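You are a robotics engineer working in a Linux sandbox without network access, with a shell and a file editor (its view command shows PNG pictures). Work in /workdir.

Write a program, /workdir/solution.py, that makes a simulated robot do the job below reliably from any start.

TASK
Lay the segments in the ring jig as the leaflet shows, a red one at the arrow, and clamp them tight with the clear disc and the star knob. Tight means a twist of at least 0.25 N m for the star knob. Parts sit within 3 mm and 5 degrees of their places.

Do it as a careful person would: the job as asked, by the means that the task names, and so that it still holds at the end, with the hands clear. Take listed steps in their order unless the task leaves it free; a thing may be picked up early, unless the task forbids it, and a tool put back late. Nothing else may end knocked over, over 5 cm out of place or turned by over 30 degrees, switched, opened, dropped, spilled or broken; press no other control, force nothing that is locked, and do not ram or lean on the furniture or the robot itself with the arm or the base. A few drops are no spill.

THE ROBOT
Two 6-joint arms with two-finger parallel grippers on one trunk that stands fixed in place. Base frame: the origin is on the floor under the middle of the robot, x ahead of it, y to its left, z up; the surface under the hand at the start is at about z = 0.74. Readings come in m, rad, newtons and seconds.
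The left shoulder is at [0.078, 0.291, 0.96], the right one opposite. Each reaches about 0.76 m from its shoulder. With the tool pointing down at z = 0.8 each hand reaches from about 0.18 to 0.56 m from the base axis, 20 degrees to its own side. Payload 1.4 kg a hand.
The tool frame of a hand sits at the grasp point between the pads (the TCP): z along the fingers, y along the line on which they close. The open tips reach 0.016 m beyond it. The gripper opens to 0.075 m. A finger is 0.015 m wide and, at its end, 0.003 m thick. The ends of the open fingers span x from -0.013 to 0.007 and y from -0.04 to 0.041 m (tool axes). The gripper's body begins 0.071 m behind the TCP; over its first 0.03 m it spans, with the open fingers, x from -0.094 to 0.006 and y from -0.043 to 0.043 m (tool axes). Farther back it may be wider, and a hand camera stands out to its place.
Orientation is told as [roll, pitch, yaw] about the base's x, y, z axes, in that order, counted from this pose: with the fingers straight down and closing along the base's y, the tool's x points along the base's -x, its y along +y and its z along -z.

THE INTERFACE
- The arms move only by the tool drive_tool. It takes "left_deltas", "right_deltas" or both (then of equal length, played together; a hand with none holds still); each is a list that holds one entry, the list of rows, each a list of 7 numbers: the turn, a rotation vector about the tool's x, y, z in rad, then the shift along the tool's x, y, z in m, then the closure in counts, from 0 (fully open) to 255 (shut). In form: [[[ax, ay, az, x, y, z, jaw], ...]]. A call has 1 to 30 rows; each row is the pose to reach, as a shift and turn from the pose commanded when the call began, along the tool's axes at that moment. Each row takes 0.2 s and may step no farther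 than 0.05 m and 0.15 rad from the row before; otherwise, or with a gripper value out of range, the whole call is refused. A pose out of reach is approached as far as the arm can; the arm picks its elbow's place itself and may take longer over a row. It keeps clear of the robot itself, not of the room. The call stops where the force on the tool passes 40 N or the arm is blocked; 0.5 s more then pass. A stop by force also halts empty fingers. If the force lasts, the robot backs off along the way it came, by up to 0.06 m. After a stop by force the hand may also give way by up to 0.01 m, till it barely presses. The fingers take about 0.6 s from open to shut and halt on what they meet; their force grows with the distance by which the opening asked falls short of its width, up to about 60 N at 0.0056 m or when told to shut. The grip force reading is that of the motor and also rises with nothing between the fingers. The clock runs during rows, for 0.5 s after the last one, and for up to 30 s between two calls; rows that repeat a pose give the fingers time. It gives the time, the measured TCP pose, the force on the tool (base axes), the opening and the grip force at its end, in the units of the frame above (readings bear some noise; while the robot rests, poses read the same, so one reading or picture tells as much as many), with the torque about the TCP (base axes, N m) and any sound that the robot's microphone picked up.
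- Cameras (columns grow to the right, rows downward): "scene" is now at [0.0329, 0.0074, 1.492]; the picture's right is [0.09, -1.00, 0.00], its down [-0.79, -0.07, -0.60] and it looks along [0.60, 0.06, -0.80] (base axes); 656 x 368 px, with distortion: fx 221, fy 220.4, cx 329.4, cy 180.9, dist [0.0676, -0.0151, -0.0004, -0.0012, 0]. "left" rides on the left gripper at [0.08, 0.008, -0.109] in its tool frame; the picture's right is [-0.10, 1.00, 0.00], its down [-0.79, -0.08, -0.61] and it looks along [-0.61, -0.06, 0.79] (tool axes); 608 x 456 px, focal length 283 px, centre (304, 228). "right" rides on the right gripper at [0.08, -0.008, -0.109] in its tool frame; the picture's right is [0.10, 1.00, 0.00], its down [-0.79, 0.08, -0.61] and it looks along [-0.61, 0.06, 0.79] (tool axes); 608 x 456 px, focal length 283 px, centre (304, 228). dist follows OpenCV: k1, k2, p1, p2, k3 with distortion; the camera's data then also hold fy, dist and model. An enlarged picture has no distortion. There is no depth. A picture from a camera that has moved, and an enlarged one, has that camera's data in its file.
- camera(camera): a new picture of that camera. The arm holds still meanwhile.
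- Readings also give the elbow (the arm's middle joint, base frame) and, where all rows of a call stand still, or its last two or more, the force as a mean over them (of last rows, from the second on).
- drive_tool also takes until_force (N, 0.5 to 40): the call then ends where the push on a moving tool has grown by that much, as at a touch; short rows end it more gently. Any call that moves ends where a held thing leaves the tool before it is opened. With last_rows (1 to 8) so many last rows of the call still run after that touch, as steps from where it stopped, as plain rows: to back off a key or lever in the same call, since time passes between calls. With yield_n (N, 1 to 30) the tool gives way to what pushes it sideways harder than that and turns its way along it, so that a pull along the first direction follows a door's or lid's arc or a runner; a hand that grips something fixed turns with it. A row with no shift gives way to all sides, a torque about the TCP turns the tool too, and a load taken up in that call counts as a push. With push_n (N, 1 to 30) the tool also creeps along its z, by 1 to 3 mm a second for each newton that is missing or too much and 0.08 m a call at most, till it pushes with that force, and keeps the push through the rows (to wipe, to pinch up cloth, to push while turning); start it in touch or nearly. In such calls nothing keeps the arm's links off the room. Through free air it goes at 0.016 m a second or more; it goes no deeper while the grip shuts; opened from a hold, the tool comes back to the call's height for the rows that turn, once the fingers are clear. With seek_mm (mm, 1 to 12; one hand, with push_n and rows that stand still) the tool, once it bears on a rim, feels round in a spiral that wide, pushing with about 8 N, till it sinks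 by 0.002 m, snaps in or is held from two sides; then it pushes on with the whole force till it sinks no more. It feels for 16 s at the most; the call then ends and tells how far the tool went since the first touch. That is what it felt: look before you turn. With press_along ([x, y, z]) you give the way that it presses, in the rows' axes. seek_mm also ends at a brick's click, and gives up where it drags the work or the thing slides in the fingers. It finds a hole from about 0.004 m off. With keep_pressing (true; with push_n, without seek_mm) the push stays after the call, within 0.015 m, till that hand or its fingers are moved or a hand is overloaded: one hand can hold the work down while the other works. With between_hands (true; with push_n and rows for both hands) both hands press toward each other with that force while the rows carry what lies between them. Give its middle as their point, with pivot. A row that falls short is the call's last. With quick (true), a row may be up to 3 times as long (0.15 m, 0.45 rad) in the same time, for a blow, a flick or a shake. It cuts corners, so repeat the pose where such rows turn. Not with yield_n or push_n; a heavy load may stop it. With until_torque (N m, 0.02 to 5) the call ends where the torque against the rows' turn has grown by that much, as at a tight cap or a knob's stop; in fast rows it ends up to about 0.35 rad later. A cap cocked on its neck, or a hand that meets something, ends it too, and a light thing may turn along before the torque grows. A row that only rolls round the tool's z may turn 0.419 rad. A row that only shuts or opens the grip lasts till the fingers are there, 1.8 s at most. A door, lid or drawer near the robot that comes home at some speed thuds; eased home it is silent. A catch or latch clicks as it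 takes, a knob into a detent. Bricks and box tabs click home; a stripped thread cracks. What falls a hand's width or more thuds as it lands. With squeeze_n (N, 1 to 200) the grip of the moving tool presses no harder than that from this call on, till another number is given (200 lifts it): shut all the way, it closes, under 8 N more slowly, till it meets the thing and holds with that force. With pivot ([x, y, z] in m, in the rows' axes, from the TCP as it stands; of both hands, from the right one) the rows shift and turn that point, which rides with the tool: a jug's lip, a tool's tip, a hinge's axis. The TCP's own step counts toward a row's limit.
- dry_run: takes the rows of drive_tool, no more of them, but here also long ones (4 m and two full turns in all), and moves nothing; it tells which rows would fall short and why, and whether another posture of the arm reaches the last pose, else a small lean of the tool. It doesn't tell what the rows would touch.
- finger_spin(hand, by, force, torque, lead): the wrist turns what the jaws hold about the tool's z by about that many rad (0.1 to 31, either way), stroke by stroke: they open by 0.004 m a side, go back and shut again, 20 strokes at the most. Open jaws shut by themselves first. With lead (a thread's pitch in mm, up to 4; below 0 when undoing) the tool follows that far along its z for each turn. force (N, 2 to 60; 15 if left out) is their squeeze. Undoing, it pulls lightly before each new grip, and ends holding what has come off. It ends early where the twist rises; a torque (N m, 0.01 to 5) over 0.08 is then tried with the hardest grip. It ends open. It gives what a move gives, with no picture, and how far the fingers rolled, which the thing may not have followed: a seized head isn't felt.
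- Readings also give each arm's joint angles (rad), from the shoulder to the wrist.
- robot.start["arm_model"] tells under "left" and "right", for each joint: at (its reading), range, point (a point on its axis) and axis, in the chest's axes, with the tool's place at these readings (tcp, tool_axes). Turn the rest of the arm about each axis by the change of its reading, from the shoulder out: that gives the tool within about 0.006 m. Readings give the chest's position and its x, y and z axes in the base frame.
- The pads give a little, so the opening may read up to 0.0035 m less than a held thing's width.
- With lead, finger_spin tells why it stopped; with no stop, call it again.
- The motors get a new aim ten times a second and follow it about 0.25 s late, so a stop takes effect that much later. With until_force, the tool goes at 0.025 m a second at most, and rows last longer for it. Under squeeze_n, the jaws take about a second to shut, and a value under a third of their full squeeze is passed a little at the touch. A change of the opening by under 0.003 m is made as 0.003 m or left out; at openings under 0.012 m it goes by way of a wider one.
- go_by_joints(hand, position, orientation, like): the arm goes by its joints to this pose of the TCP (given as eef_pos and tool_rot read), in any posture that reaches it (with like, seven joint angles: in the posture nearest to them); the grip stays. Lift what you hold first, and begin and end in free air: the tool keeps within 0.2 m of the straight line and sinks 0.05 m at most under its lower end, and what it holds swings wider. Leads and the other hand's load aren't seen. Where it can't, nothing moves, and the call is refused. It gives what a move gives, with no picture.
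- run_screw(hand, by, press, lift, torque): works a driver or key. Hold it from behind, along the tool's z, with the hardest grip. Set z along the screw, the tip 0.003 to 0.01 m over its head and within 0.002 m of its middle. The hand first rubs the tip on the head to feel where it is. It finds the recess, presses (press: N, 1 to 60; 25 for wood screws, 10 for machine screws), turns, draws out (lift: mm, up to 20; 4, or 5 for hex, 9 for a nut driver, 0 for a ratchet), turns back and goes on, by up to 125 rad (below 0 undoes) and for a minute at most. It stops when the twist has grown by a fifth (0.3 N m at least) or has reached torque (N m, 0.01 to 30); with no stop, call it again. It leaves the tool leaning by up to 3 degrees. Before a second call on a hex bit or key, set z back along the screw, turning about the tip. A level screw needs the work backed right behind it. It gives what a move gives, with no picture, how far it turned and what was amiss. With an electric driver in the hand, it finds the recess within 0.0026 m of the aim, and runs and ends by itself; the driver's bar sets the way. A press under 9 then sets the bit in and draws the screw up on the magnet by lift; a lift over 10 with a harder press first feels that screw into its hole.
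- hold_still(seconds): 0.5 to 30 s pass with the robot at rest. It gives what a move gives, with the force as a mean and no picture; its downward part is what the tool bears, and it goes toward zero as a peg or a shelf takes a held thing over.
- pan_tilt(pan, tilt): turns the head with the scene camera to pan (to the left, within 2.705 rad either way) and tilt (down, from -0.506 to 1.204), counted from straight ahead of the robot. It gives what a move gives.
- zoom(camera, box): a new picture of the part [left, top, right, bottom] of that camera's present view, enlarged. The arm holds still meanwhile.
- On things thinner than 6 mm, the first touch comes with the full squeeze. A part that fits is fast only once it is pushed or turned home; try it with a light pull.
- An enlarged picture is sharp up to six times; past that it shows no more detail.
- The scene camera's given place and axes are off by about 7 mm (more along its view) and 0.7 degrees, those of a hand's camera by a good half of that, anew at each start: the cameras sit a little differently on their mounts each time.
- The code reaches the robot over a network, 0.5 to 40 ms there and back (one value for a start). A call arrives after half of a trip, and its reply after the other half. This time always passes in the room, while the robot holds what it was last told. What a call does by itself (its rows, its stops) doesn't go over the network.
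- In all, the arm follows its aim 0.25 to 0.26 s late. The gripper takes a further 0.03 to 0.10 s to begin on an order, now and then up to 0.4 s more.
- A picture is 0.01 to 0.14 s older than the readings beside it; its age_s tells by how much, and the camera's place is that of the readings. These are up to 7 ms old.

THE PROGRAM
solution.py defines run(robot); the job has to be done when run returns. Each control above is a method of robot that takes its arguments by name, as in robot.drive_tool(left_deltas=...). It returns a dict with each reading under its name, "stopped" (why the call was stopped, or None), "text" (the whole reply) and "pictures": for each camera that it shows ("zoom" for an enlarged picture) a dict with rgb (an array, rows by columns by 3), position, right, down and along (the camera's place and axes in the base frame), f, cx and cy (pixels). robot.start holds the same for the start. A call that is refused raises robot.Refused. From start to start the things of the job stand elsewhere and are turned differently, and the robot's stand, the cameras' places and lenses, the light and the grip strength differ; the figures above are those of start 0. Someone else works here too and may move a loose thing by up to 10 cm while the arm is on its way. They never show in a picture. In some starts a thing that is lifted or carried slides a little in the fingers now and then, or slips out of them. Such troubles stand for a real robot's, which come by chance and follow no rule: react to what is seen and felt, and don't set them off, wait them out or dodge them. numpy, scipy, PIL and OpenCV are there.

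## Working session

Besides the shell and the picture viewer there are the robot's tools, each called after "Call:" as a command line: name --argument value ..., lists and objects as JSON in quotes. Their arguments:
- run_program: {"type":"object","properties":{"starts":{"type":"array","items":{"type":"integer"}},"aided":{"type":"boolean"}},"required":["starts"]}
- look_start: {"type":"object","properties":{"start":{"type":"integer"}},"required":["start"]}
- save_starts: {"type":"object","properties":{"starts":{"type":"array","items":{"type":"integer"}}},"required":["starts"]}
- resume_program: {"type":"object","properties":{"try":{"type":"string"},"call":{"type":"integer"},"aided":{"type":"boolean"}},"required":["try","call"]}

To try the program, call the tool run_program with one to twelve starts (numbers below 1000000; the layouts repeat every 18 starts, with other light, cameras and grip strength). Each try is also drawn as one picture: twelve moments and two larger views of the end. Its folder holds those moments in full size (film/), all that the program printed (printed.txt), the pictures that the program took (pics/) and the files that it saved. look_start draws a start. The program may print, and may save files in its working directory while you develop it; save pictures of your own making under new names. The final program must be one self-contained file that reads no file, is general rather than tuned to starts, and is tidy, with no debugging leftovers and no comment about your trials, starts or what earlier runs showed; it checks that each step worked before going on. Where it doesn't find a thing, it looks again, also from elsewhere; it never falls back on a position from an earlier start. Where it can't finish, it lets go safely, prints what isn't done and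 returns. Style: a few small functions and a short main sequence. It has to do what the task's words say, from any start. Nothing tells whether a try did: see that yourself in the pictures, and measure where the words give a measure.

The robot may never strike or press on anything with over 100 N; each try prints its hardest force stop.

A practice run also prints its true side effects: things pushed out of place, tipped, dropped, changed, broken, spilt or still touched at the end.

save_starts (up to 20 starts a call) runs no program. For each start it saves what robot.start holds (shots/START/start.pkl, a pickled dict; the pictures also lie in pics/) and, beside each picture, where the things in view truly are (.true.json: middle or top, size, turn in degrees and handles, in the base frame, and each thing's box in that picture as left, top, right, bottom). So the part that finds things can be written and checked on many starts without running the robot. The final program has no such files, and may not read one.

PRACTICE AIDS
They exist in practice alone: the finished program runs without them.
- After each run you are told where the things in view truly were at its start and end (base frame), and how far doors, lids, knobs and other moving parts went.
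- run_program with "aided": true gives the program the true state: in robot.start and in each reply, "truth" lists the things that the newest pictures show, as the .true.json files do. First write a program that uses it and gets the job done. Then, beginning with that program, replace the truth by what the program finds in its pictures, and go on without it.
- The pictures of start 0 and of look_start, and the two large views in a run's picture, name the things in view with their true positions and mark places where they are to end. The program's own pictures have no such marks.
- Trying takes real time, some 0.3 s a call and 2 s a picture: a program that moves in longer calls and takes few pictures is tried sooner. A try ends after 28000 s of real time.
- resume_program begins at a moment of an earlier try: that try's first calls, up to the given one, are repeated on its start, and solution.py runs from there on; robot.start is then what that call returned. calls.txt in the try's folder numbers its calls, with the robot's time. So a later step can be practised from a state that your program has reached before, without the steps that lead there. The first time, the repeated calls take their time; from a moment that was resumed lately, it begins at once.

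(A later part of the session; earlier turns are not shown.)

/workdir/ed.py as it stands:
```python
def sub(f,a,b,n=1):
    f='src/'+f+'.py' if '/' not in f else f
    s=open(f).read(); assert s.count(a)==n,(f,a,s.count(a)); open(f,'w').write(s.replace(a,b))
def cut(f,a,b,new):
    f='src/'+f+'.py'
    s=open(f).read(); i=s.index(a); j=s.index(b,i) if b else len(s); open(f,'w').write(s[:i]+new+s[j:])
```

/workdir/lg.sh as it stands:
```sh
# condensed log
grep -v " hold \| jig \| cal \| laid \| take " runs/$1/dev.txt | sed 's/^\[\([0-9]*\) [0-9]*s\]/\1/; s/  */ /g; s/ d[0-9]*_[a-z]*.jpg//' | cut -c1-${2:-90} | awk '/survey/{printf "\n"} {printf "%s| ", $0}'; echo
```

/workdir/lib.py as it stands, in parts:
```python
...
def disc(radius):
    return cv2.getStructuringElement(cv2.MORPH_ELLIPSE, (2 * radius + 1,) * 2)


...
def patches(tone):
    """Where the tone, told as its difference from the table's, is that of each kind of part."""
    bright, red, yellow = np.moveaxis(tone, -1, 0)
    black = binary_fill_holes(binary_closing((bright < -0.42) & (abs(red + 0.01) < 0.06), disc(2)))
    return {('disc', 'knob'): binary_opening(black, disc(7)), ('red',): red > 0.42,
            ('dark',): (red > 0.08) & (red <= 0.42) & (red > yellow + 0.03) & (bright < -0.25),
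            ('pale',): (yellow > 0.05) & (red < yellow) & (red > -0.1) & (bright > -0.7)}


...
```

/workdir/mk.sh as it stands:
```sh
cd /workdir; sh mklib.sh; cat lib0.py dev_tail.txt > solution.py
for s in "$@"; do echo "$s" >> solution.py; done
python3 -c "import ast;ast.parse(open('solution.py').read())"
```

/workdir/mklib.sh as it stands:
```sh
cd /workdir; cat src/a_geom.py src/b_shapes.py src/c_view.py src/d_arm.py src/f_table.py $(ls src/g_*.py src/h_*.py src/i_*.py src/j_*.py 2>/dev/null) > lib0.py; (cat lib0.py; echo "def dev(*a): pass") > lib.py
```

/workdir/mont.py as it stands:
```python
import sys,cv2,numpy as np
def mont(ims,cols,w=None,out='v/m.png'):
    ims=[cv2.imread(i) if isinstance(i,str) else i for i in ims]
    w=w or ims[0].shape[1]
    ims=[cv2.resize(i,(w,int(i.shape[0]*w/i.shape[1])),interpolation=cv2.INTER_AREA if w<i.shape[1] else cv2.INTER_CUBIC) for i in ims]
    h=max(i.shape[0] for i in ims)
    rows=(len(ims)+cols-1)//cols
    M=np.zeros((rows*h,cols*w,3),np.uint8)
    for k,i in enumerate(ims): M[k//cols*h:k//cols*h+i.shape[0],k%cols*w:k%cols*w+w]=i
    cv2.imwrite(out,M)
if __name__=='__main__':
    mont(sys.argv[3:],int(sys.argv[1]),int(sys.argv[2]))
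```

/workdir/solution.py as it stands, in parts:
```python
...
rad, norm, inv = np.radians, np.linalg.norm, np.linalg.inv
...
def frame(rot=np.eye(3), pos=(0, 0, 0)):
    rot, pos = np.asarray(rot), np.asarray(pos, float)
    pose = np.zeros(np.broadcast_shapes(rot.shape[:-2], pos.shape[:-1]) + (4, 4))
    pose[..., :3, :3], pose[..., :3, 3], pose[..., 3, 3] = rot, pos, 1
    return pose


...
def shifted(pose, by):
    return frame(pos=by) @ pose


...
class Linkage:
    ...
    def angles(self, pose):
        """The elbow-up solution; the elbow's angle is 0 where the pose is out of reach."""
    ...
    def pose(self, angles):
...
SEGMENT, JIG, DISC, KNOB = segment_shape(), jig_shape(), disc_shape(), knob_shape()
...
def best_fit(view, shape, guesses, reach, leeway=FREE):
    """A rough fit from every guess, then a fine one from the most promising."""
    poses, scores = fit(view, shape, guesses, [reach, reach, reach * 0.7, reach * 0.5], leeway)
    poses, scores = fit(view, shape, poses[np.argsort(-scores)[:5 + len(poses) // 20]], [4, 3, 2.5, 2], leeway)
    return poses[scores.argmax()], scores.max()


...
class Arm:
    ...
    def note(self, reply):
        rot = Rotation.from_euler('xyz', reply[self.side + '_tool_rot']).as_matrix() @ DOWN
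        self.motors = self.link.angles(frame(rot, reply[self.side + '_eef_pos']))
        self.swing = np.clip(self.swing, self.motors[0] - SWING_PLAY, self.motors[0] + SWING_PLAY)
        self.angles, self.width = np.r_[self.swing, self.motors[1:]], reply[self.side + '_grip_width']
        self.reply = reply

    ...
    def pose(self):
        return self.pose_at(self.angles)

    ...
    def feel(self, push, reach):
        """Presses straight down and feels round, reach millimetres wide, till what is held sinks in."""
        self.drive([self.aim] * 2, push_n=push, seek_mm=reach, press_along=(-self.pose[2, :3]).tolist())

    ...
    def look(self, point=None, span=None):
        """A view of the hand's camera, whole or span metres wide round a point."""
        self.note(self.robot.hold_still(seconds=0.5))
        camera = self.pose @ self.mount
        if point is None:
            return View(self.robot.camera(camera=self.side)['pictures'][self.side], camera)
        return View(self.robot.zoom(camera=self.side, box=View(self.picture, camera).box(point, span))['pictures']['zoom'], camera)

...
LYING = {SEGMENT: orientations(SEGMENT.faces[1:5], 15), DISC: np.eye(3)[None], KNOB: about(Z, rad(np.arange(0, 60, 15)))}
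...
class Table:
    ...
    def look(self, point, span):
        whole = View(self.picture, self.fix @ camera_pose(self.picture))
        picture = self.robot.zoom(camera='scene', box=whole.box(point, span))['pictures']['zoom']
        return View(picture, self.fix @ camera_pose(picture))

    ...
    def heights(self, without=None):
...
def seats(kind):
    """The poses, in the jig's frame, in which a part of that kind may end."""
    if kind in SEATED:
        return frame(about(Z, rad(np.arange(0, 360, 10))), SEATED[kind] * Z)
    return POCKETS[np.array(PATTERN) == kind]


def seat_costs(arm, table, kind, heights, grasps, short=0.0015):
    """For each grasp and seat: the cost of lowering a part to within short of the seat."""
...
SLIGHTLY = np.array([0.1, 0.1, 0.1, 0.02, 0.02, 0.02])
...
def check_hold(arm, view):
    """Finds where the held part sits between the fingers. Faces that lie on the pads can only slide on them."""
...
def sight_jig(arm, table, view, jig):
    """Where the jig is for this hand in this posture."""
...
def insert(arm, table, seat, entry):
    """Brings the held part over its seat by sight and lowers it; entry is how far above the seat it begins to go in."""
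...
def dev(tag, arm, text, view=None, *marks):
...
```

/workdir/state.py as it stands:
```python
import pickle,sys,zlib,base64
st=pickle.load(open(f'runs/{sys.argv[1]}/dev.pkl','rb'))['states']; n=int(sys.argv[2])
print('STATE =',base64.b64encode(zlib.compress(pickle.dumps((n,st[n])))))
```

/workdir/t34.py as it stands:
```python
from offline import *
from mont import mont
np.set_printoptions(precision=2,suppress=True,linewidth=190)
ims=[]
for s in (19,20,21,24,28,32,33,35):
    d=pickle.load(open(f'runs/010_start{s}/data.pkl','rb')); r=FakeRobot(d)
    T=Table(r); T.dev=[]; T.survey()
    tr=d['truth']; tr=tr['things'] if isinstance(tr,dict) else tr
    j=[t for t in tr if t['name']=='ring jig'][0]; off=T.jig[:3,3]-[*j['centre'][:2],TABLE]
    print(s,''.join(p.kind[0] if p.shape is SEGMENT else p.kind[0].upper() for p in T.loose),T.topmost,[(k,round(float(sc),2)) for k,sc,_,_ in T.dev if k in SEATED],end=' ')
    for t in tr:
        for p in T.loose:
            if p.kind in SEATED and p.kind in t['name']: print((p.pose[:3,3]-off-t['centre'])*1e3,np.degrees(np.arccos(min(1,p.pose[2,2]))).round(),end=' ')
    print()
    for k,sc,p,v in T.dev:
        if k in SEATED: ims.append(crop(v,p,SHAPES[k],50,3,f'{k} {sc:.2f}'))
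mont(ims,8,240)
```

View /workdir/v/m.png

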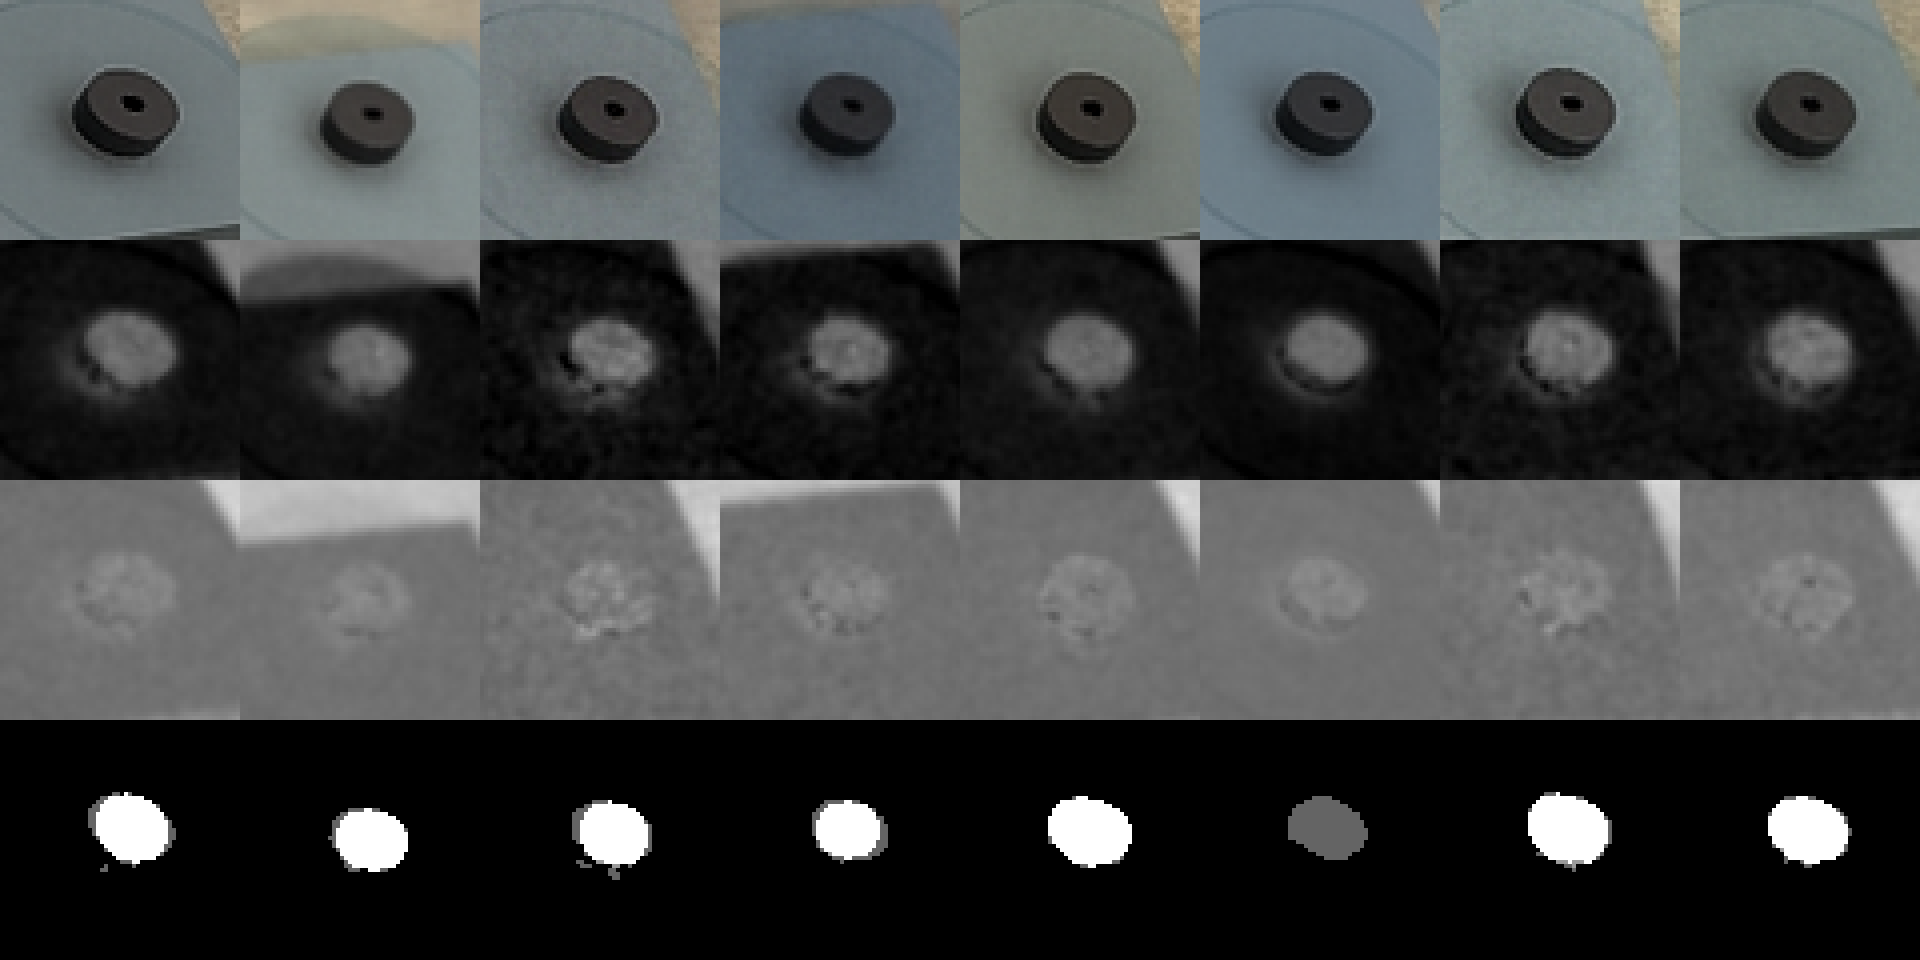

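```bash
cd /workdir; python3 - <<'E'
from ed import *
sub('f_table',"(bright < -0.42) & (abs(red + 0.01) < 0.06), disc(2))","(bright < -0.42) & (red < 0.05) & ((red > -0.07) | (bright < -1)), disc(2))")
sub('f_table',"binary_opening(black, disc(7))","binary_opening(black, disc(6))")
E
sh mk.sh; python3 t34.py
```

```text
19 DKrrrdddpppppp None [('disc', 0.7), ('knob', 0.75)] [ 3.61 -0.45  0.01] 0.0 [ 2.52 -0.23  0.51] 0.0 
20 KDrrrdddpppppp None [('knob', 0.71), ('disc', 0.67)] [-1.39 -0.4   0.01] 0.0 [-0.39 -0.57  0.51] 0.0 
21 KDrrrdddpppppp None [('knob', 0.75), ('disc', 0.7)] [ 0.57 -0.55  0.01] 0.0 [ 0.93 -0.69  0.51] 0.0 
24 KDrrrdddpppppp None [('knob', 0.71), ('disc', 0.67)] [ 1.83 -0.24  0.  ] 0.0 [ 1.49 -1.08  0.51] 0.0 
28 DKrrrdddpppppp None [('disc', 0.68), ('knob', 0.71)] [ 0.4  -0.65  0.01] 0.0 [ 1.03 -0.63  0.51] 0.0 
32 KDrrrdddpppppp None [('knob', 0.74), ('disc', 0.68)] [ 3.49 -0.    0.01] 0.0 [ 1.71 -0.77  0.51] 0.0 
33 DKrrrdddpppppp None [('disc', 0.7), ('knob', 0.77)] [ 3.36 -0.88  0.01] 0.0 [ 2.49 -0.37  0.51] 0.0 
35 DKrrrdddpppppp None [('disc', 0.69), ('knob', 0.72)] [ 3.4  -0.76  0.01] 0.0 [ 2.38 -0.89  0.51] 0.0 
```

Call:
run_program --starts '[7]' --aided true

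```text
start 7: the program ran to its end; ended at 1195 s after 729 calls; force stops 0; side effects: sr knob is still touched; picture: runs/020_start7/film.png
truly, at the start (base frame, m): ring jig middle [0.48, -0.09, 0.775], turned -90.0 degrees; red wood segment middle [0.49, 0.138, 0.768], turned -96.0 degrees; pale wood segment middle [0.424, 0.266, 0.768], turned -86.0 degrees; dark wood segment middle [0.556, 0.202, 0.768], turned -90.0 degrees; pale wood segment middle [0.424, 0.074, 0.768], turned -83.0 degrees; red wood segment middle [0.424, 0.202, 0.768], turned -93.0 degrees; pale wood segment middle [0.556, 0.138, 0.768], turned -96.0 degrees; dark wood segment middle [0.49, 0.266, 0.768], turned -86.0 degrees; pale wood segment middle [0.49, 0.074, 0.768], turned -90.0 degrees; red wood segment middle [0.57, 0.06, 0.768], turned 83.0 degrees; pale wood segment middle [0.49, 0.202, 0.768], turned -93.0 degrees; dark wood segment middle [0.424, 0.138, 0.768], turned -96.0 degrees; pale wood segment middle [0.556, 0.266, 0.768], turned -86.0 degrees; press disc middle [0.432, -0.445, 0.769], turned -122.0 degrees; star knob middle [0.401, -0.292, 0.769], turned -117.0 degrees; segment board middle [0.49, 0.17, 0.749], turned -90.0 degrees
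truly, at the end (base frame, m): ring jig middle [0.48, -0.09, 0.775], turned -90.0 degrees; red wood segment middle [0.511, -0.035, 0.766], turned -30.0 degrees; pale wood segment middle [0.426, -0.059, 0.766], turned 60.0 degrees; dark wood segment middle [0.543, -0.09, 0.766], turned -90.0 degrees; pale wood segment middle [0.48, -0.153, 0.766], turned -179.0 degrees; red wood segment middle [0.416, -0.09, 0.766], turned 90.0 degrees; pale wood segment middle [0.535, -0.059, 0.766], turned -60.0 degrees; dark wood segment middle [0.448, -0.035, 0.766], turned 30.0 degrees; pale wood segment middle [0.48, -0.027, 0.766], turned 0.0 degrees; red wood segment middle [0.511, -0.145, 0.766], turned -150.0 degrees; pale wood segment middle [0.425, -0.122, 0.766], turned 120.0 degrees; dark wood segment middle [0.448, -0.145, 0.766], turned 150.0 degrees; pale wood segment middle [0.535, -0.122, 0.766], turned -120.0 degrees; press disc middle [0.48, -0.09, 0.787], turned 89.0 degrees; star knob middle [0.402, -0.292, 0.81], turned -117.0 degrees; press board middle [0.485, -0.391, 0.753], turned -94.0 degrees
TROUBLE the part does not go into its seat
TROUBLE the part does not go into its seat
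TROUBLE the part does not go into its seat
TROUBLE the part is not where it was
Traceback (most recent call last):
  File "solution.py", line 1254, in run
    _run(_dev['robot'])
    ~~~~^^^^^^^^^^^^^^^
  File "solution.py", line 1188, in run
    place(arms, holding[0], table)
    ~~~~~^^^^^^^^^^^^^^^^^^^^^^^^^
  File "solution.py", line 1142, in place
    raise NotImplementedError
NotImplementedError
```

```bash
cd /workdir; sed -i 's/ take "/ take \\| state\\| topmost "/' lg.sh; sh lg.sh 020_start7 80
```

```text
52 calibrated l [8, np.float64(0.52), array([-0.1, -0.2, -0. , 0.3]), array([ 0.| 86 calibrated r [8, np.float64(0.54), array([ 0.6, 0.6, 0.2, -0.5]), array([ 0.0| 
88 survey filled [] loose KDrrrdddpppppp | 88 move l red at [0.419 0.209 0.768] cost 1.7 w 0.03 room 0.009 | 97 grip l width 0.0292 miss [-0.8 0.2 -1.4] | 100 place l 0 0.46 | 110 above l [ 2.2 -0.6 9.5] | 115 down l [ 1.9 -1.5 6.7] | 117 seen l [ 1.6 -1.5 7.1] | 118 felt l [0.9 2.3 1.8] None 'went since the first touch: [0.0004, 0.0, 0.0001]| 120 seen l [-1.1 1.1 2.2] | 
127 survey filled [0] loose KDrrdddpppppp | 127 move l red at [0.486 0.146 0.768] cost 1.8 w 0.03 room 0.009 | 135 grip l width 0.0289 miss [ 1.6 -1.4 1.6] | 138 place l 2 0.81 | 148 above l [ 0.8 -2. 11.3] | 152 down l [-3.2 2.9 6.4] | 154 seen l [-3.8 3.2 6.6] | 155 felt l [-3.1 4.6 4.8] None 'eft tool went since the first touch: [0.001, 0.0| 157 seen l [-6.1 4.5 5.9] | 157 TROUBLE the part does not go into its seat | 
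162 survey filled [0] loose KDrdddpppppp | 164 place l 2 0.60 | 174 above l [ 0.5 1.8 13.4] | 179 down l [-0.7 1.3 0.3] | 181 seen l [-1.1 1.2 0.2] | 
188 survey filled [0, 8] loose KDrdddpppppp | 188 move l red at [0.566 0.068 0.768] cost 14.0 w 0.038 room 0.009 | 197 grip l width 0.0360 miss [ 0.5 -0.6 0.5] | 200 place l 0 100.00 | 
211 survey filled [0, 8] loose KDdddppppppr | 211 move r red at [0.322 0.073 0.75 ] cost 1.3 w 0.03 room 0.009 | 218 grip r width 0.0289 miss [-0.6 0.2 0.9] | 221 place r 1 0.07 | 228 above r [ 0.5 0.4 13.1] | 229 down r [1.6 0.3 6.3] | 231 seen r [1.9 0.2 6.7] | 232 felt r [1.4 0.3 6.7] None ' tool went since the first touch: [0.0001, 0.0003| 234 seen r [ 1.4 -0.2 7. ] | 234 TROUBLE the part does not go into its seat | 
239 survey filled [0, 8] loose KDdddpppppp | 241 place r 1 0.07 | 251 above r [ 0.6 1.1 13.7] | 252 down r [2.4 1.5 6. ] | 254 seen r [2.1 1.7 6.7] | 255 felt r [1.8 1.2 6.4] None ' tool went since the first touch: [0.0002, 0.0003| 257 seen r [1.6 1.2 6.9] | 257 TROUBLE the part does not go into its seat | 
262 survey filled [0, 8] loose KDdddpppppp | 264 place r 1 0.07 | 271 above r [-1. 3.3 12.8] | 276 down r [-0.6 -0.5 0.7] | 278 seen r [-0.6 -0.5 0.6] | 
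285 survey filled [0, 4, 8] loose KDdddpppppp | 285 move l dark at [0.484 0.274 0.768] cost 0.9 w 0.03 room 0.009 | 292 grip l width 0.0289 miss [-1.5 1. 1.5] | 295 place l 2 0.30 | 304 above l [ 0.5 -0.4 13.1] | 305 down l [ 0.1 0.7 -0.7] | 307 seen l [ 0.3 0.8 -0.5] | 
314 survey filled [0, 4, 8, 10] loose KDddpppppp | 314 move r dark at [0.42 0.145 0.768] cost 2.1 w 0.03 room 0.009 | 318 TROUBLE the part is not where it was | 
324 survey filled [0, 4, 8, 10] loose KDdppppppd | 324 move l dark at [0.485 0.158 0.768] cost 2.3 w 0.03 room 0.009 | 332 grip l width 0.0292 miss [ 1.5 -0.9 0.1] | 335 place l 2 100.00 | 
346 survey filled [0, 4, 8, 10] loose KDdppppppd | 346 move r dark at [ 0.319 -0.007 0.75 ] cost 0.6 w 0.03 room 0.009 | 353 grip r width 0.0292 miss [-0.9 -0.8 -1.7] | 356 place r 0 0.02 | 366 above r [ 2.7 -0.2 12.6] | 368 down r [-1.3 -0.6 3.2] | 370 seen r [-1.1 -0.6 3.1] | 371 felt r [-0.7 -1.4 0.6] None 'ght tool went since the first touch: [0.0, 0.00| 373 seen r [-1. -0.6 1.1] | 
380 survey filled [0, 2, 4, 8, 10] loose KDdpppppp | 380 move l dark at [0.551 0.21 0.768] cost 3.5 w 0.03 room 0.009 | 387 grip l width 0.0292 miss [ 1.2 -0.8 2. ] | 390 place l 0 100.00 | 
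401 survey filled [0, 2, 4, 8, 10] loose KDppppppd | 401 move r dark at [ 0.318 -0.003 0.75 ] cost 1.5 w 0.03 room 0.009 | 408 grip r width 0.0289 miss [-0.1 -0.6 -0.9] | 411 place r 1 0.76 | 421 above r [3. 0.3 7.9] | 425 down r [-0.1 -0.4 3.1] | 427 seen r [ 0.1 -0.3 3.4] | 428 felt r [ 0.5 -1.1 -0.7] None 'ent since the first touch: [0.0001, 0.0001, 0.| 430 seen r [ 0.1 -0.3 0.4] | 
437 survey filled [0, 2, 4, 6, 8, 10] loose KDpppppp | 437 move l pale at [0.418 0.273 0.768] cost 0.9 w 0.03 room 0.009 | 444 grip l width 0.0292 miss [-1. -0.7 -0.2] | 447 place l 5 0.27 | 456 above l [-0.8 -0.2 11.7] | 457 down l [-0.7 0.4 1.5] | 459 seen l [-1. 0.3 0.9] | 
466 survey filled [0, 2, 4, 6, 8, 10, 11] loose KDppppp | 466 move r pale at [0.42 0.081 0.768] cost 1.3 w 0.03 room 0.009 | 473 grip r width 0.0289 miss [-1.2 -0.4 -1.2] | 476 place r 1 0.18 | 483 above r [ 0. 0.2 11.6] | 484 down r [-1.1 -0.3 1.7] | 486 seen r [-1.2 -0.4 1.7] | 
493 survey filled [0, 2, 3, 4, 6, 8, 10, 11] loose KDpppp | 493 move l pale at [0.486 0.082 0.768] cost 1.5 w 0.03 room 0.009 | 500 grip l width 0.0289 miss [-0.5 0.1 -0.8] | 503 place l 4 0.47 | 513 above l [ 1.2 -0.7 9.7] | 517 down l [-0.9 0.2 0.3] | 519 seen l [-0.6 0.3 0.3] | 
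526 survey filled [0, 2, 3, 4, 6, 8, 9, 10, 11] loose KDppp | 526 move l pale at [0.485 0.21 0.768] cost 2.0 w 0.03 room 0.009 | 533 grip l width 0.0289 miss [ 0.5 -0.7 0.1] | 536 place l 0 0.62 | 546 above l [-0. -0. 13.5] | 547 down l [-0.7 1.3 -0.3] | 549 seen l [-0.8 1.1 -0. ] | 
556 survey filled [0, 1, 2, 3, 4, 6, 8, 9, 10, 11] loose KDpp | 556 move l pale at [0.55 0.274 0.768] cost 2.9 w 0.03 room 0.009 | 563 grip l width 0.0292 miss [-1.6 -0.5 -5.1] | 566 place l 0 100.00 | 
577 survey filled [0, 1, 2, 3, 4, 6, 8, 9, 10, 11] loose KDpp | 577 move r pale at [0.324 0.07 0.75 ] cost 1.3 w 0.03 room 0.009 | 584 grip r width 0.0292 miss [ 0.1 -1.9 -1.2] | 587 place r 2 0.20 | 594 above r [ 1.3 0.7 12.1] | 597 down r [-0.1 -0.2 1.5] | 599 seen r [-0.1 -1. 1.9] | 
606 survey filled [0, 1, 2, 3, 4, 5, 6, 8, 9, 10, 11] loose KDp | 606 move l pale at [0.552 0.146 0.768] cost 13.6 w 0.038 room 0.009 | 615 grip l width 0.0360 miss [-0.1 -1.7 -0.7] | 618 place l 0 100.00 | 
629 survey filled [0, 1, 2, 3, 4, 5, 6, 8, 9, 10, 11] loose KDp | 629 move l pale at [0.321 0.069 0.75 ] cost 11.9 w 0.03 room 0.009 | 638 grip l width 0.0292 miss [-1.2 1.6 -0.7] | 641 place l 0 100.00 | 
652 survey filled [0, 1, 2, 3, 4, 5, 6, 8, 9, 10, 11] loose KDp | 652 move l pale at [0.321 0.07 0.75 ] cost 3.2 w 0.03 room 0.009 | 660 grip l width 0.0292 miss [-1.6 0.3 -0.6] | 663 place l 3 1.09 | 673 above l [-1.1 0.5 15.1] | 674 down l [-1. 0.6 0.7] | 676 seen l [-0.6 1.3 1.2] | 
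683 survey filled [0, 1, 2, 3, 4, 5, 6, 7, 8, 9, 10, 11] loose KD | 683 move r disc at [ 0.433 -0.439 0.769] cost 0.1 w 0.04 room 0.009 | 690 grip r width 0.0384 miss [ 0.4 0.4 -0.5] | 693 place r 3 0.14 | 703 above r [-0.2 1.9 38.3] | 706 down r [ 0.4 0.1 26.8] | 708 seen r [-0.3 0.1 26.4] | 709 down r [-0.2 0.9 1.3] | 711 seen r [-0.6 0.6 1.3] | 
718 survey filled [0, 1, 2, 3, 4, 5, 6, 7, 8, 9, 10, 11] loose K | 718 move r knob at [ 0.401 -0.286 0.77 ] cost 0.2 w 0.04 room 0.009 | 726 grip r width 0.0408 miss [-1.5 0.4 -0.6] | 729 place r 22 0.22 | 
```

```bash
cd /workdir; tail -n 28 runs/020_start7/dev.txt | cut -c1-220; cd runs/020_start7; ls d1[7-9]*.jpg | tail -n 12
```

```text
[681 1119s] state
[683 1119s] topmost  [('disc', 0.24, array([ 0. , -0. , 53.3])), ('knob', 0.26, array([ 0. ,  0.3, 88.6]))] 
[683 1119s] laid  rpdprpdprpdp [0.91 0.85 0.72 0.84 0.91 0.89 0.83 0.72 0.89 0.9  0.83 0.84] [0.3 0.8 0.3 0.4 0.7 0.8 0.8 0.9 0.6 0.3 0.4 0.5] d161_laid.jpg
[683 1119s] survey  filled [0, 1, 2, 3, 4, 5, 6, 7, 8, 9, 10, 11] loose KD 
[683 1119s] move r disc at [ 0.433 -0.439  0.769] cost 0.1 w 0.04 room 0.009 
[687 1126s] take r 0.72 off [-0.7 -2.2  2.1] 1.1deg d162_take.jpg
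[690 1131s] grip r width 0.0384 miss [ 0.4  0.4 -0.5] 
[693 1134s] hold r 0.68 moved [-0.2  0.4 -0.3] 2.5deg d163_hold.jpg
[693 1134s] place r 3 0.14 
[697 1140s] hold r 0.66 moved [ 0.  -0.  -0.1] 0.2deg d164_hold.jpg
[697 1140s] jig r 0.62 off [ 0.5 -0.2  1.4] 0.9deg d165_jig.jpg
[703 1156s] hold r 0.67 moved [-0.   0.   0.2] 0.2deg d166_hold.jpg
[703 1156s] jig r 0.62 off [-0.3  0.3 -0.1] 0.2deg d167_jig.jpg
[703 1156s] above r [-0.2  1.9 38.3] 
[706 1164s] down r [ 0.4  0.1 26.8] 
[708 1165s] jig r 0.59 off [-0.1  0.5 -0.3] 0.3deg d168_jig.jpg
[708 1165s] seen r [-0.3  0.1 26.4] 
[709 1167s] down r [-0.2  0.9  1.3] 
[711 1168s] jig r 0.56 off [-0.4 -0.2  0.1] 0.1deg d169_jig.jpg
[711 1168s] seen r [-0.6  0.6  1.3] 
[716 1177s] state
[718 1177s] topmost  [('disc', 0.6, array([ 0.1,  0.2, 48. ])), ('knob', 0.26, array([ 0. ,  0.3, 88.2]))] d170_topmost.jpg
[718 1177s] survey  filled [0, 1, 2, 3, 4, 5, 6, 7, 8, 9, 10, 11] loose K 
[718 1177s] move r knob at [ 0.401 -0.286  0.77 ] cost 0.2 w 0.04 room 0.009 
[722 1184s] take r 0.75 off [-1.5 -0.8  0.4] 0.6deg d171_take.jpg
[726 1192s] grip r width 0.0408 miss [-1.5  0.4 -0.6] 
[729 1195s] hold r 0.71 moved [ 0.6  0.4 -1.1] 0.2deg d172_hold.jpg
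[729 1195s] place r 22 0.22 
d170_topmost.jpg
d171_take.jpg
d172_hold.jpg
```

```bash
cd /workdir; python3 mont.py 3 640 runs/020_start7/d{163,166,169,170,171,172}_*.jpg
```

```text
(no output)
```

View /workdir/v/m.png

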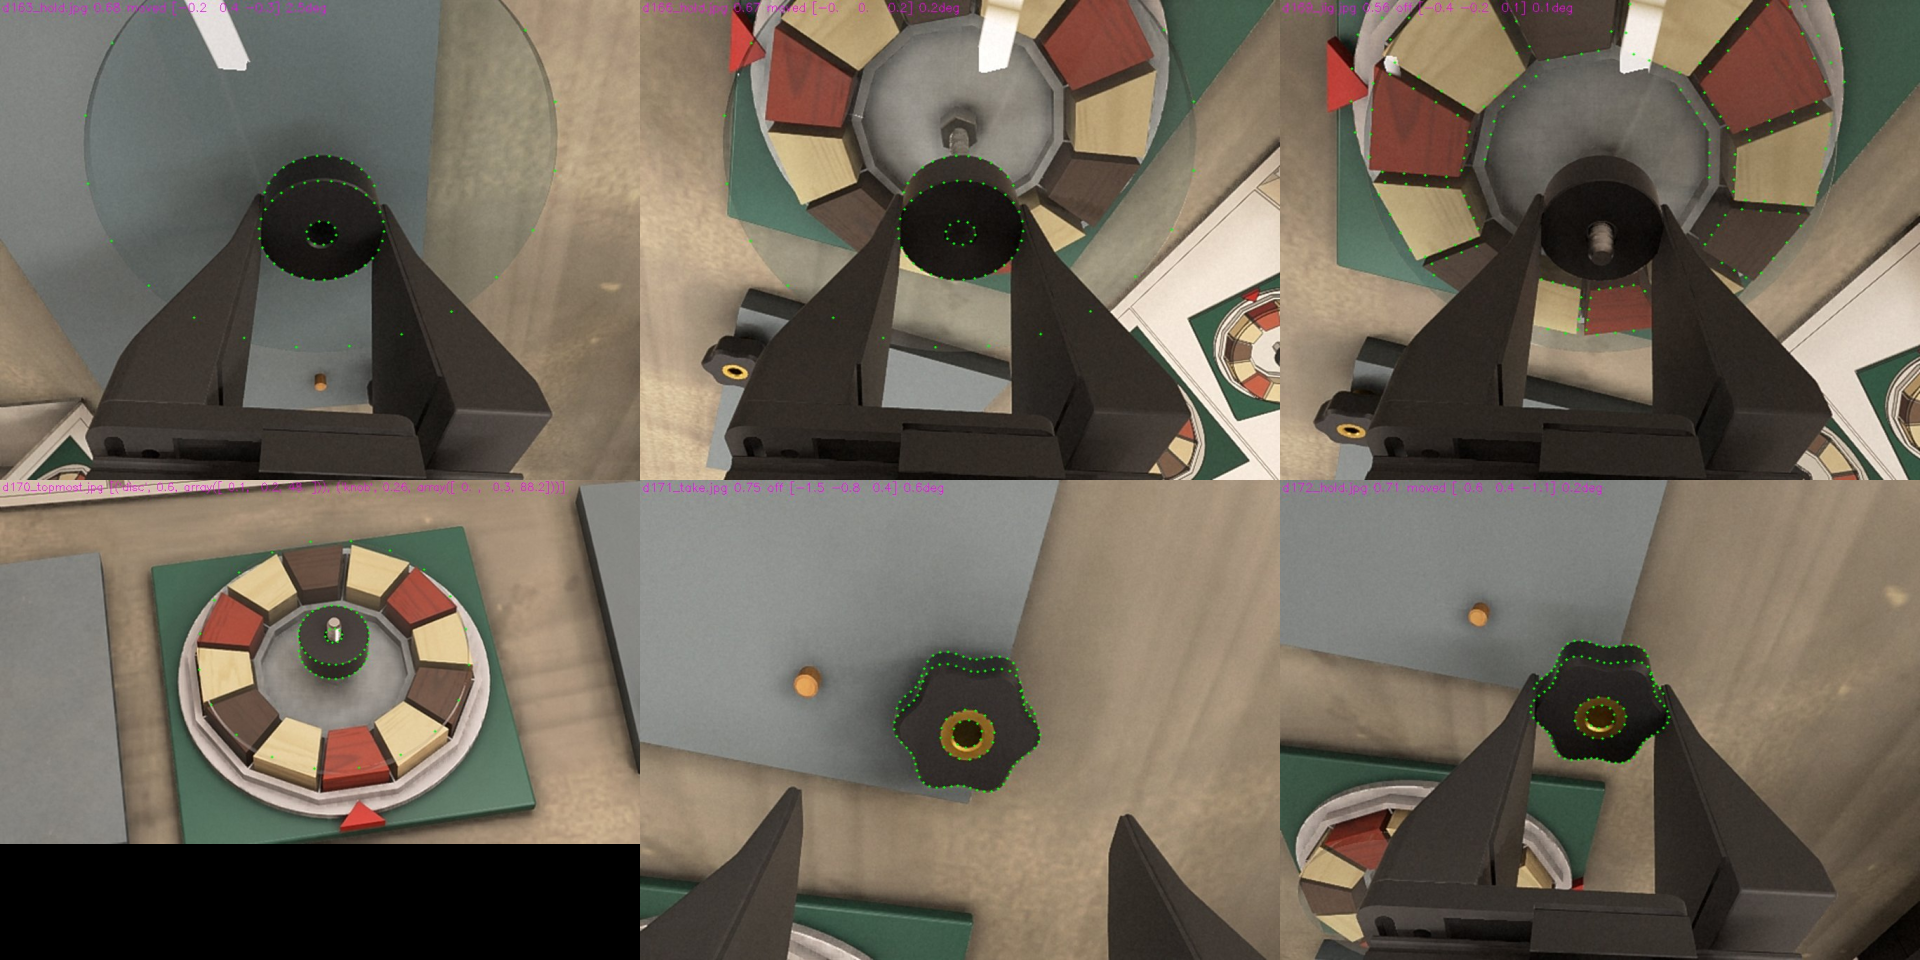

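```bash
cd /workdir; cat > exp_knob.txt <<'E'

def place(arms, arm, table):
    check_hold(arm, arm.look(arm.pose[:3, 3], 0.2))
    part = arm.held
    costs = seat_costs(arm, table, part.kind, table.heights(), inv(part.pose)[None], 0.003)[0]
    print('costs', costs.round(1))
    seat = seats(part.kind)[costs.argmin()]
    def rep(tag, pic=True):
        r = arm.reply
        dev(tag, arm, f"{((inv(table.jig) @ arm.pose @ part.pose)[:3, 3] * 1e3).round(1)} ang {arm.angles.round(2)} w {arm.width} F {r['right_ft_force']} T {r['right_wrist_torque']} " + str({k: v for k, v in r.items() if not k.startswith(('left_', 'right_', 'chest', 'head')) and k not in ('text', 'pictures', 'truth')}))
        if pic:
            v = arm.look(arm.pose[:3, 3], 0.2); jig = sight_jig(arm, table, v, table.jig)
            s, sc = best_fit(v, KNOB, jig @ frame(LYING[KNOB], np.outer(0.07 + np.arange(0, 0.02, 0.004), Z)[:, None]), 8, SLIGHTLY)
            dev('knob', arm, f'{sc:.2f} {((inv(jig) @ s)[:3, 3] * 1e3).round(1)} tilt {np.degrees(np.arccos((inv(jig) @ s)[2, 2])):.1f} tool {((inv(jig) @ arm.pose)[:3, 3] * 1e3).round(1)}', v, (KNOB, s))
    insert(arm, table, shifted(seat, 0.0105 * Z), 0.002)
    rep('on')
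    arm.feel(10, 4); rep('felt')
    for by, tq in ((1.5, 0.3), (6, 0.3), (31, 0.5), (31, 0.5)):
        arm.note(arm.robot.finger_spin(hand='right', by=by, force=15, torque=tq, lead=1.25))
        print(arm.reply['text'][-420:])
        rep('spun')
    raise SystemError
E
sh mk.sh; cat exp_knob.txt >> solution.py; python3 state.py 020_start7 716 >> solution.py; tail -n 3 runs/020_start7/calls.txt | cut -c1-200;  sed -n '714,718p' runs/020_start7/calls.txt | cut -c1-150
```

```text
727 1194.1 s drive_tool
728 1195.1 s hold_still
729 1195.2 s zoom
714 1171.7 s drive_tool
715 1175.8 s drive_tool
716 1176.6 s go_by_joints
717 1176.6 s zoom
718 1176.8 s zoom
```

Call:
resume_program --try "020_start7" --call 716 --aided true

```text
start 7: the program ran to its end; ended at 1451 s after 43 calls; force stops 0; side effects: none; picture: runs/021_start7/film.png
truly, at the start (base frame, m): ring jig middle [0.48, -0.09, 0.775], turned -90.0 degrees; red wood segment middle [0.49, 0.138, 0.768], turned -96.0 degrees; pale wood segment middle [0.424, 0.266, 0.768], turned -86.0 degrees; dark wood segment middle [0.556, 0.202, 0.768], turned -90.0 degrees; pale wood segment middle [0.424, 0.074, 0.768], turned -83.0 degrees; red wood segment middle [0.424, 0.202, 0.768], turned -93.0 degrees; pale wood segment middle [0.556, 0.138, 0.768], turned -96.0 degrees; dark wood segment middle [0.49, 0.266, 0.768], turned -86.0 degrees; pale wood segment middle [0.49, 0.074, 0.768], turned -90.0 degrees; red wood segment middle [0.57, 0.06, 0.768], turned 83.0 degrees; pale wood segment middle [0.49, 0.202, 0.768], turned -93.0 degrees; dark wood segment middle [0.424, 0.138, 0.768], turned -96.0 degrees; pale wood segment middle [0.556, 0.266, 0.768], turned -86.0 degrees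; press disc middle [0.432, -0.445, 0.769], turned -122.0 degrees; star knob middle [0.401, -0.292, 0.769], turned -117.0 degrees; segment board middle [0.49, 0.17, 0.749], turned -90.0 degrees
truly, at the end (base frame, m): ring jig middle [0.48, -0.09, 0.775], turned -90.0 degrees; red wood segment middle [0.512, -0.036, 0.766], turned -30.0 degrees; pale wood segment middle [0.425, -0.058, 0.766], turned 60.0 degrees; dark wood segment middle [0.543, -0.091, 0.766], turned -90.0 degrees; pale wood segment middle [0.479, -0.154, 0.766], turned 180.0 degrees; red wood segment middle [0.417, -0.09, 0.766], turned 90.0 degrees; pale wood segment middle [0.535, -0.059, 0.766], turned -60.0 degrees; dark wood segment middle [0.449, -0.035, 0.766], turned 30.0 degrees; pale wood segment middle [0.481, -0.027, 0.766], turned 0.0 degrees; red wood segment middle [0.511, -0.145, 0.766], turned -150.0 degrees; pale wood segment middle [0.425, -0.121, 0.766], turned 120.0 degrees; dark wood segment middle [0.448, -0.145, 0.766], turned 150.0 degrees; pale wood segment middle [0.535, -0.123, 0.766], turned -120.0 degrees; press disc middle [0.48, -0.09, 0.787], turned -136.0 degrees; star knob middle [0.48, -0.09, 0.815], turned -146.0 degrees; segment ring leaflet middle [0.732, -0.075, 0.873], turned -93.0 degrees
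costs [100.    0.3   0.3   0.4   0.5   0.8 100.  100.  100.  100.  100.  100.  100.  100.  100.  100.  100.  100.    0.8   0.5   0.4   0.3   0.2   0.2 100.  100.  100.  100.  100.  100.  100.  100.  100.
 100.  100.  100. ]
rce: [0.8, -0.3, 0.5]
right_mean force: [-0.21, -0.48, 1.51]
right_wrist_torque: [-0.04, -0.03, 0.01]
right_grip_width: 0.0622
right_gripper_force: 0.1
right_joint angles: [0.473, 1.159, 0.0, 0.695, 1.3, 1.541, -0.229]
right_elbow: [0.2931, -0.181, 1.0658]
chest position: [0.0, -0.0, 0.9601]
chest axes: [[1.0, 0.0, 0.0], [0.0, 1.0, 0.0], [0.0, 0.0, 1.0]]
head pan, tilt: [-0.15, 0.998]
fingers rolled: 1.501
strokes: 2
force: [0.1, -0.5, 0.3]
right_mean force: [0.59, 0.03, 0.52]
right_wrist_torque: [0.01, -0.02, 0.01]
right_grip_width: 0.0748
right_gripper_force: 0.1
right_joint angles: [0.353, 0.883, 0.0, 1.236, 1.023, 1.536, 1.689]
right_elbow: [0.2701, -0.223, 1.1271]
chest position: [0.0, -0.0, 0.9601]
chest axes: [[1.0, 0.0, 0.0], [0.0, 1.0, 0.0], [0.0, 0.0, 1.0]]
head pan, tilt: [-0.15, 0.998]
fingers rolled: 3.962
strokes: 4
_ft_force: [1.6, 1.2, 0.6]
right_mean force: [1.08, 0.04, 0.54]
right_wrist_torque: [-0.02, 0.05, 0.02]
right_grip_width: 0.0745
right_gripper_force: 0.1
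right_joint angles: [0.363, 0.824, 0.0, 1.262, 1.04, 1.56, 1.778]
right_elbow: [0.26, -0.2239, 1.1392]
chest position: [0.0, -0.0, 0.9601]
chest axes: [[1.0, 0.0, 0.0], [0.0, 1.0, 0.0], [0.0, 0.0, 1.0]]
head pan, tilt: [-0.15, 0.998]
fingers rolled: 1.187
strokes: 3
t_force: [-0.7, -1.0, -0.3]
right_mean force: [-0.06, -0.6, 0.27]
right_wrist_torque: [0.0, 0.0, 0.02]
right_grip_width: 0.0745
right_gripper_force: 0.0
right_joint angles: [0.372, 0.813, 0.0, 1.3, 1.026, 1.566, 1.981]
right_elbow: [0.2569, -0.223, 1.1408]
chest position: [0.0, -0.0, 0.9601]
chest axes: [[1.0, 0.0, 0.0], [0.0, 1.0, 0.0], [0.0, 0.0, 1.0]]
head pan, tilt: [-0.15, 0.998]
fingers rolled: 0.995
strokes: 3
Traceback (most recent call last):
  File "solution.py", line 1254, in run
    _run(_dev['robot'])
    ~~~~^^^^^^^^^^^^^^^
  File "solution.py", line 1188, in run
    place(arms, holding[0], table)
    ~~~~~^^^^^^^^^^^^^^^^^^^^^^^^^
  File "solution.py", line 1279, in place
    raise SystemError
SystemError
```

```bash
cd /workdir; cut -c1-520 runs/021_start7/dev.txt | grep -v " hold \| laid "; python3 mont.py 3 640 runs/021_start7/d*_knob.jpg
```

```text
[716 0s] state
[718 0s] topmost  [('disc', 0.6, array([ 0.1,  0.2, 48.2])), ('knob', 0.26, array([ 0. ,  0.3, 88.2]))] d001_topmost.jpg
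[718 0s] survey  filled [0, 1, 2, 3, 4, 5, 6, 7, 8, 9, 10, 11] loose K 
[718 0s] move r knob at [ 0.401 -0.286  0.77 ] cost 0.2 w 0.04 room 0.009 
[722 1184s] take r 0.75 off [-1.3 -1.3  0.4] 0.4deg d002_take.jpg
[726 1192s] grip r width 0.0408 miss [-1.3 -0.   0.2] 
[733 1199s] jig r 0.62 off [-0.  -0.6  1.3] 0.7deg d005_jig.jpg
[739 1214s] jig r 0.60 off [-0.7  0.7  0. ] 0.1deg d007_jig.jpg
[739 1214s] above r [0.3 1.  5.9] 
[740 1215s] down r [-1.1  0.1  1.3] 
[742 1216s] jig r 0.58 off [-0.2 -0.   0. ] 0.1deg d008_jig.jpg
[742 1216s] seen r [-1.1 -0.   1.3] 
[742 1216s] on r [-0.8  0.9 83. ] ang [ 0.53  0.85  0.95  1.35 -0.03 -1.66] w 0.0408 F [0.5, -0.5, -0.1] T [-0.05, 0.04, -0.03] {'stopped': None, 't': 1216.2} 
[744 1217s] jig r 0.59 off [-0.8  0.1  1.2] 0.7deg d009_jig.jpg
[744 1217s] knob r 0.36 [ 7.4 -5.8 80.4] tilt 8.1 tool [-1.2 -0.2 93.9] d010_knob.jpg
[745 1235s] felt r [ 0.6 -0.3 77.3] ang [ 0.54  0.87  0.96  1.34 -0.02 -1.63] w 0.0408 F [-2.9, -1.6, 7.9] T [-0.06, 0.1, 0.06] {'stopped': None, 't': 1235.0, "right joints allow a turn about the tool's z of": [3.84, -0.349], 'the right tool went since the first touch': [0.0, 0.0001, 0.0004]} 
[747 1236s] jig r 0.59 off [-1.2  0.8  0. ] 0.9deg d011_jig.jpg
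[747 1236s] knob r 0.32 [-10.6   9.2 102.9] tilt 3.2 tool [ 0.  -1.2 89.4] d012_knob.jpg
[748 1243s] spun r [-0.7 -2.8 62.8] ang [ 0.48  1.16  0.46  1.54 -0.03 -0.23] w 0.0622 F [0.8, -0.3, 0.5] T [-0.04, -0.03, 0.01] {'stopped': None, 't': 1242.7, 'fingers rolled': 1.501, 'strokes': 2} 
[750 1244s] jig r 0.62 off [-0.8  1.3  0.9] 0.5deg d013_jig.jpg
[750 1244s] knob r 0.71 [-0.5 -1.4 76.1] tilt 3.2 tool [-1.8 -1.8 74. ] d014_knob.jpg
[751 1305s] spun r [ 0.3 -2.8 61.4] ang [ 0.36  0.88  0.99  1.26 -0.03  1.69] w 0.0748 F [0.1, -0.5, 0.3] T [0.01, -0.02, 0.01] {'stopped': None, 't': 1305.3, 'fingers rolled': 3.962, 'strokes': 4} 
[753 1306s] jig r 0.64 off [-0.8  1.7  1.2] 0.4deg d015_jig.jpg
[753 1306s] knob r 0.83 [-0.6  1.  75.1] tilt 1.2 tool [-0.  -0.2 72.4] d016_knob.jpg
[754 1377s] spun r [-0.4 -0.6 80.7] ang [ 0.36  0.82  1.02  1.28 -0.01  1.78] w 0.0745 F [1.6, 1.2, 0.6] T [-0.02, 0.05, 0.02] {'stopped': None, 't': 1377.3, 'fingers rolled': 1.187, 'strokes': 3} 
[756 1378s] jig r 0.66 off [0.3 0.  1.6] 0.5deg d017_jig.jpg
[756 1378s] knob r 0.36 [-5.6  7.7 79.1] tilt 8.2 tool [ 0.9  0.  91.2] d018_knob.jpg
[757 1450s] spun r [-0.9 -2.  75.8] ang [ 0.37  0.81  1.06  1.27 -0.    1.98] w 0.0745 F [-0.7, -1.0, -0.3] T [0.0, 0.0, 0.02] {'stopped': None, 't': 1450.0, 'fingers rolled': 0.995, 'strokes': 3} 
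[759 1451s] jig r 0.66 off [ 0.  -0.   1.5] 0.4deg d019_jig.jpg
[759 1451s] knob r 0.36 [ 0.5  6.3 77.7] tilt 9.2 tool [-0.2 -1.5 86.4] d020_knob.jpg
```

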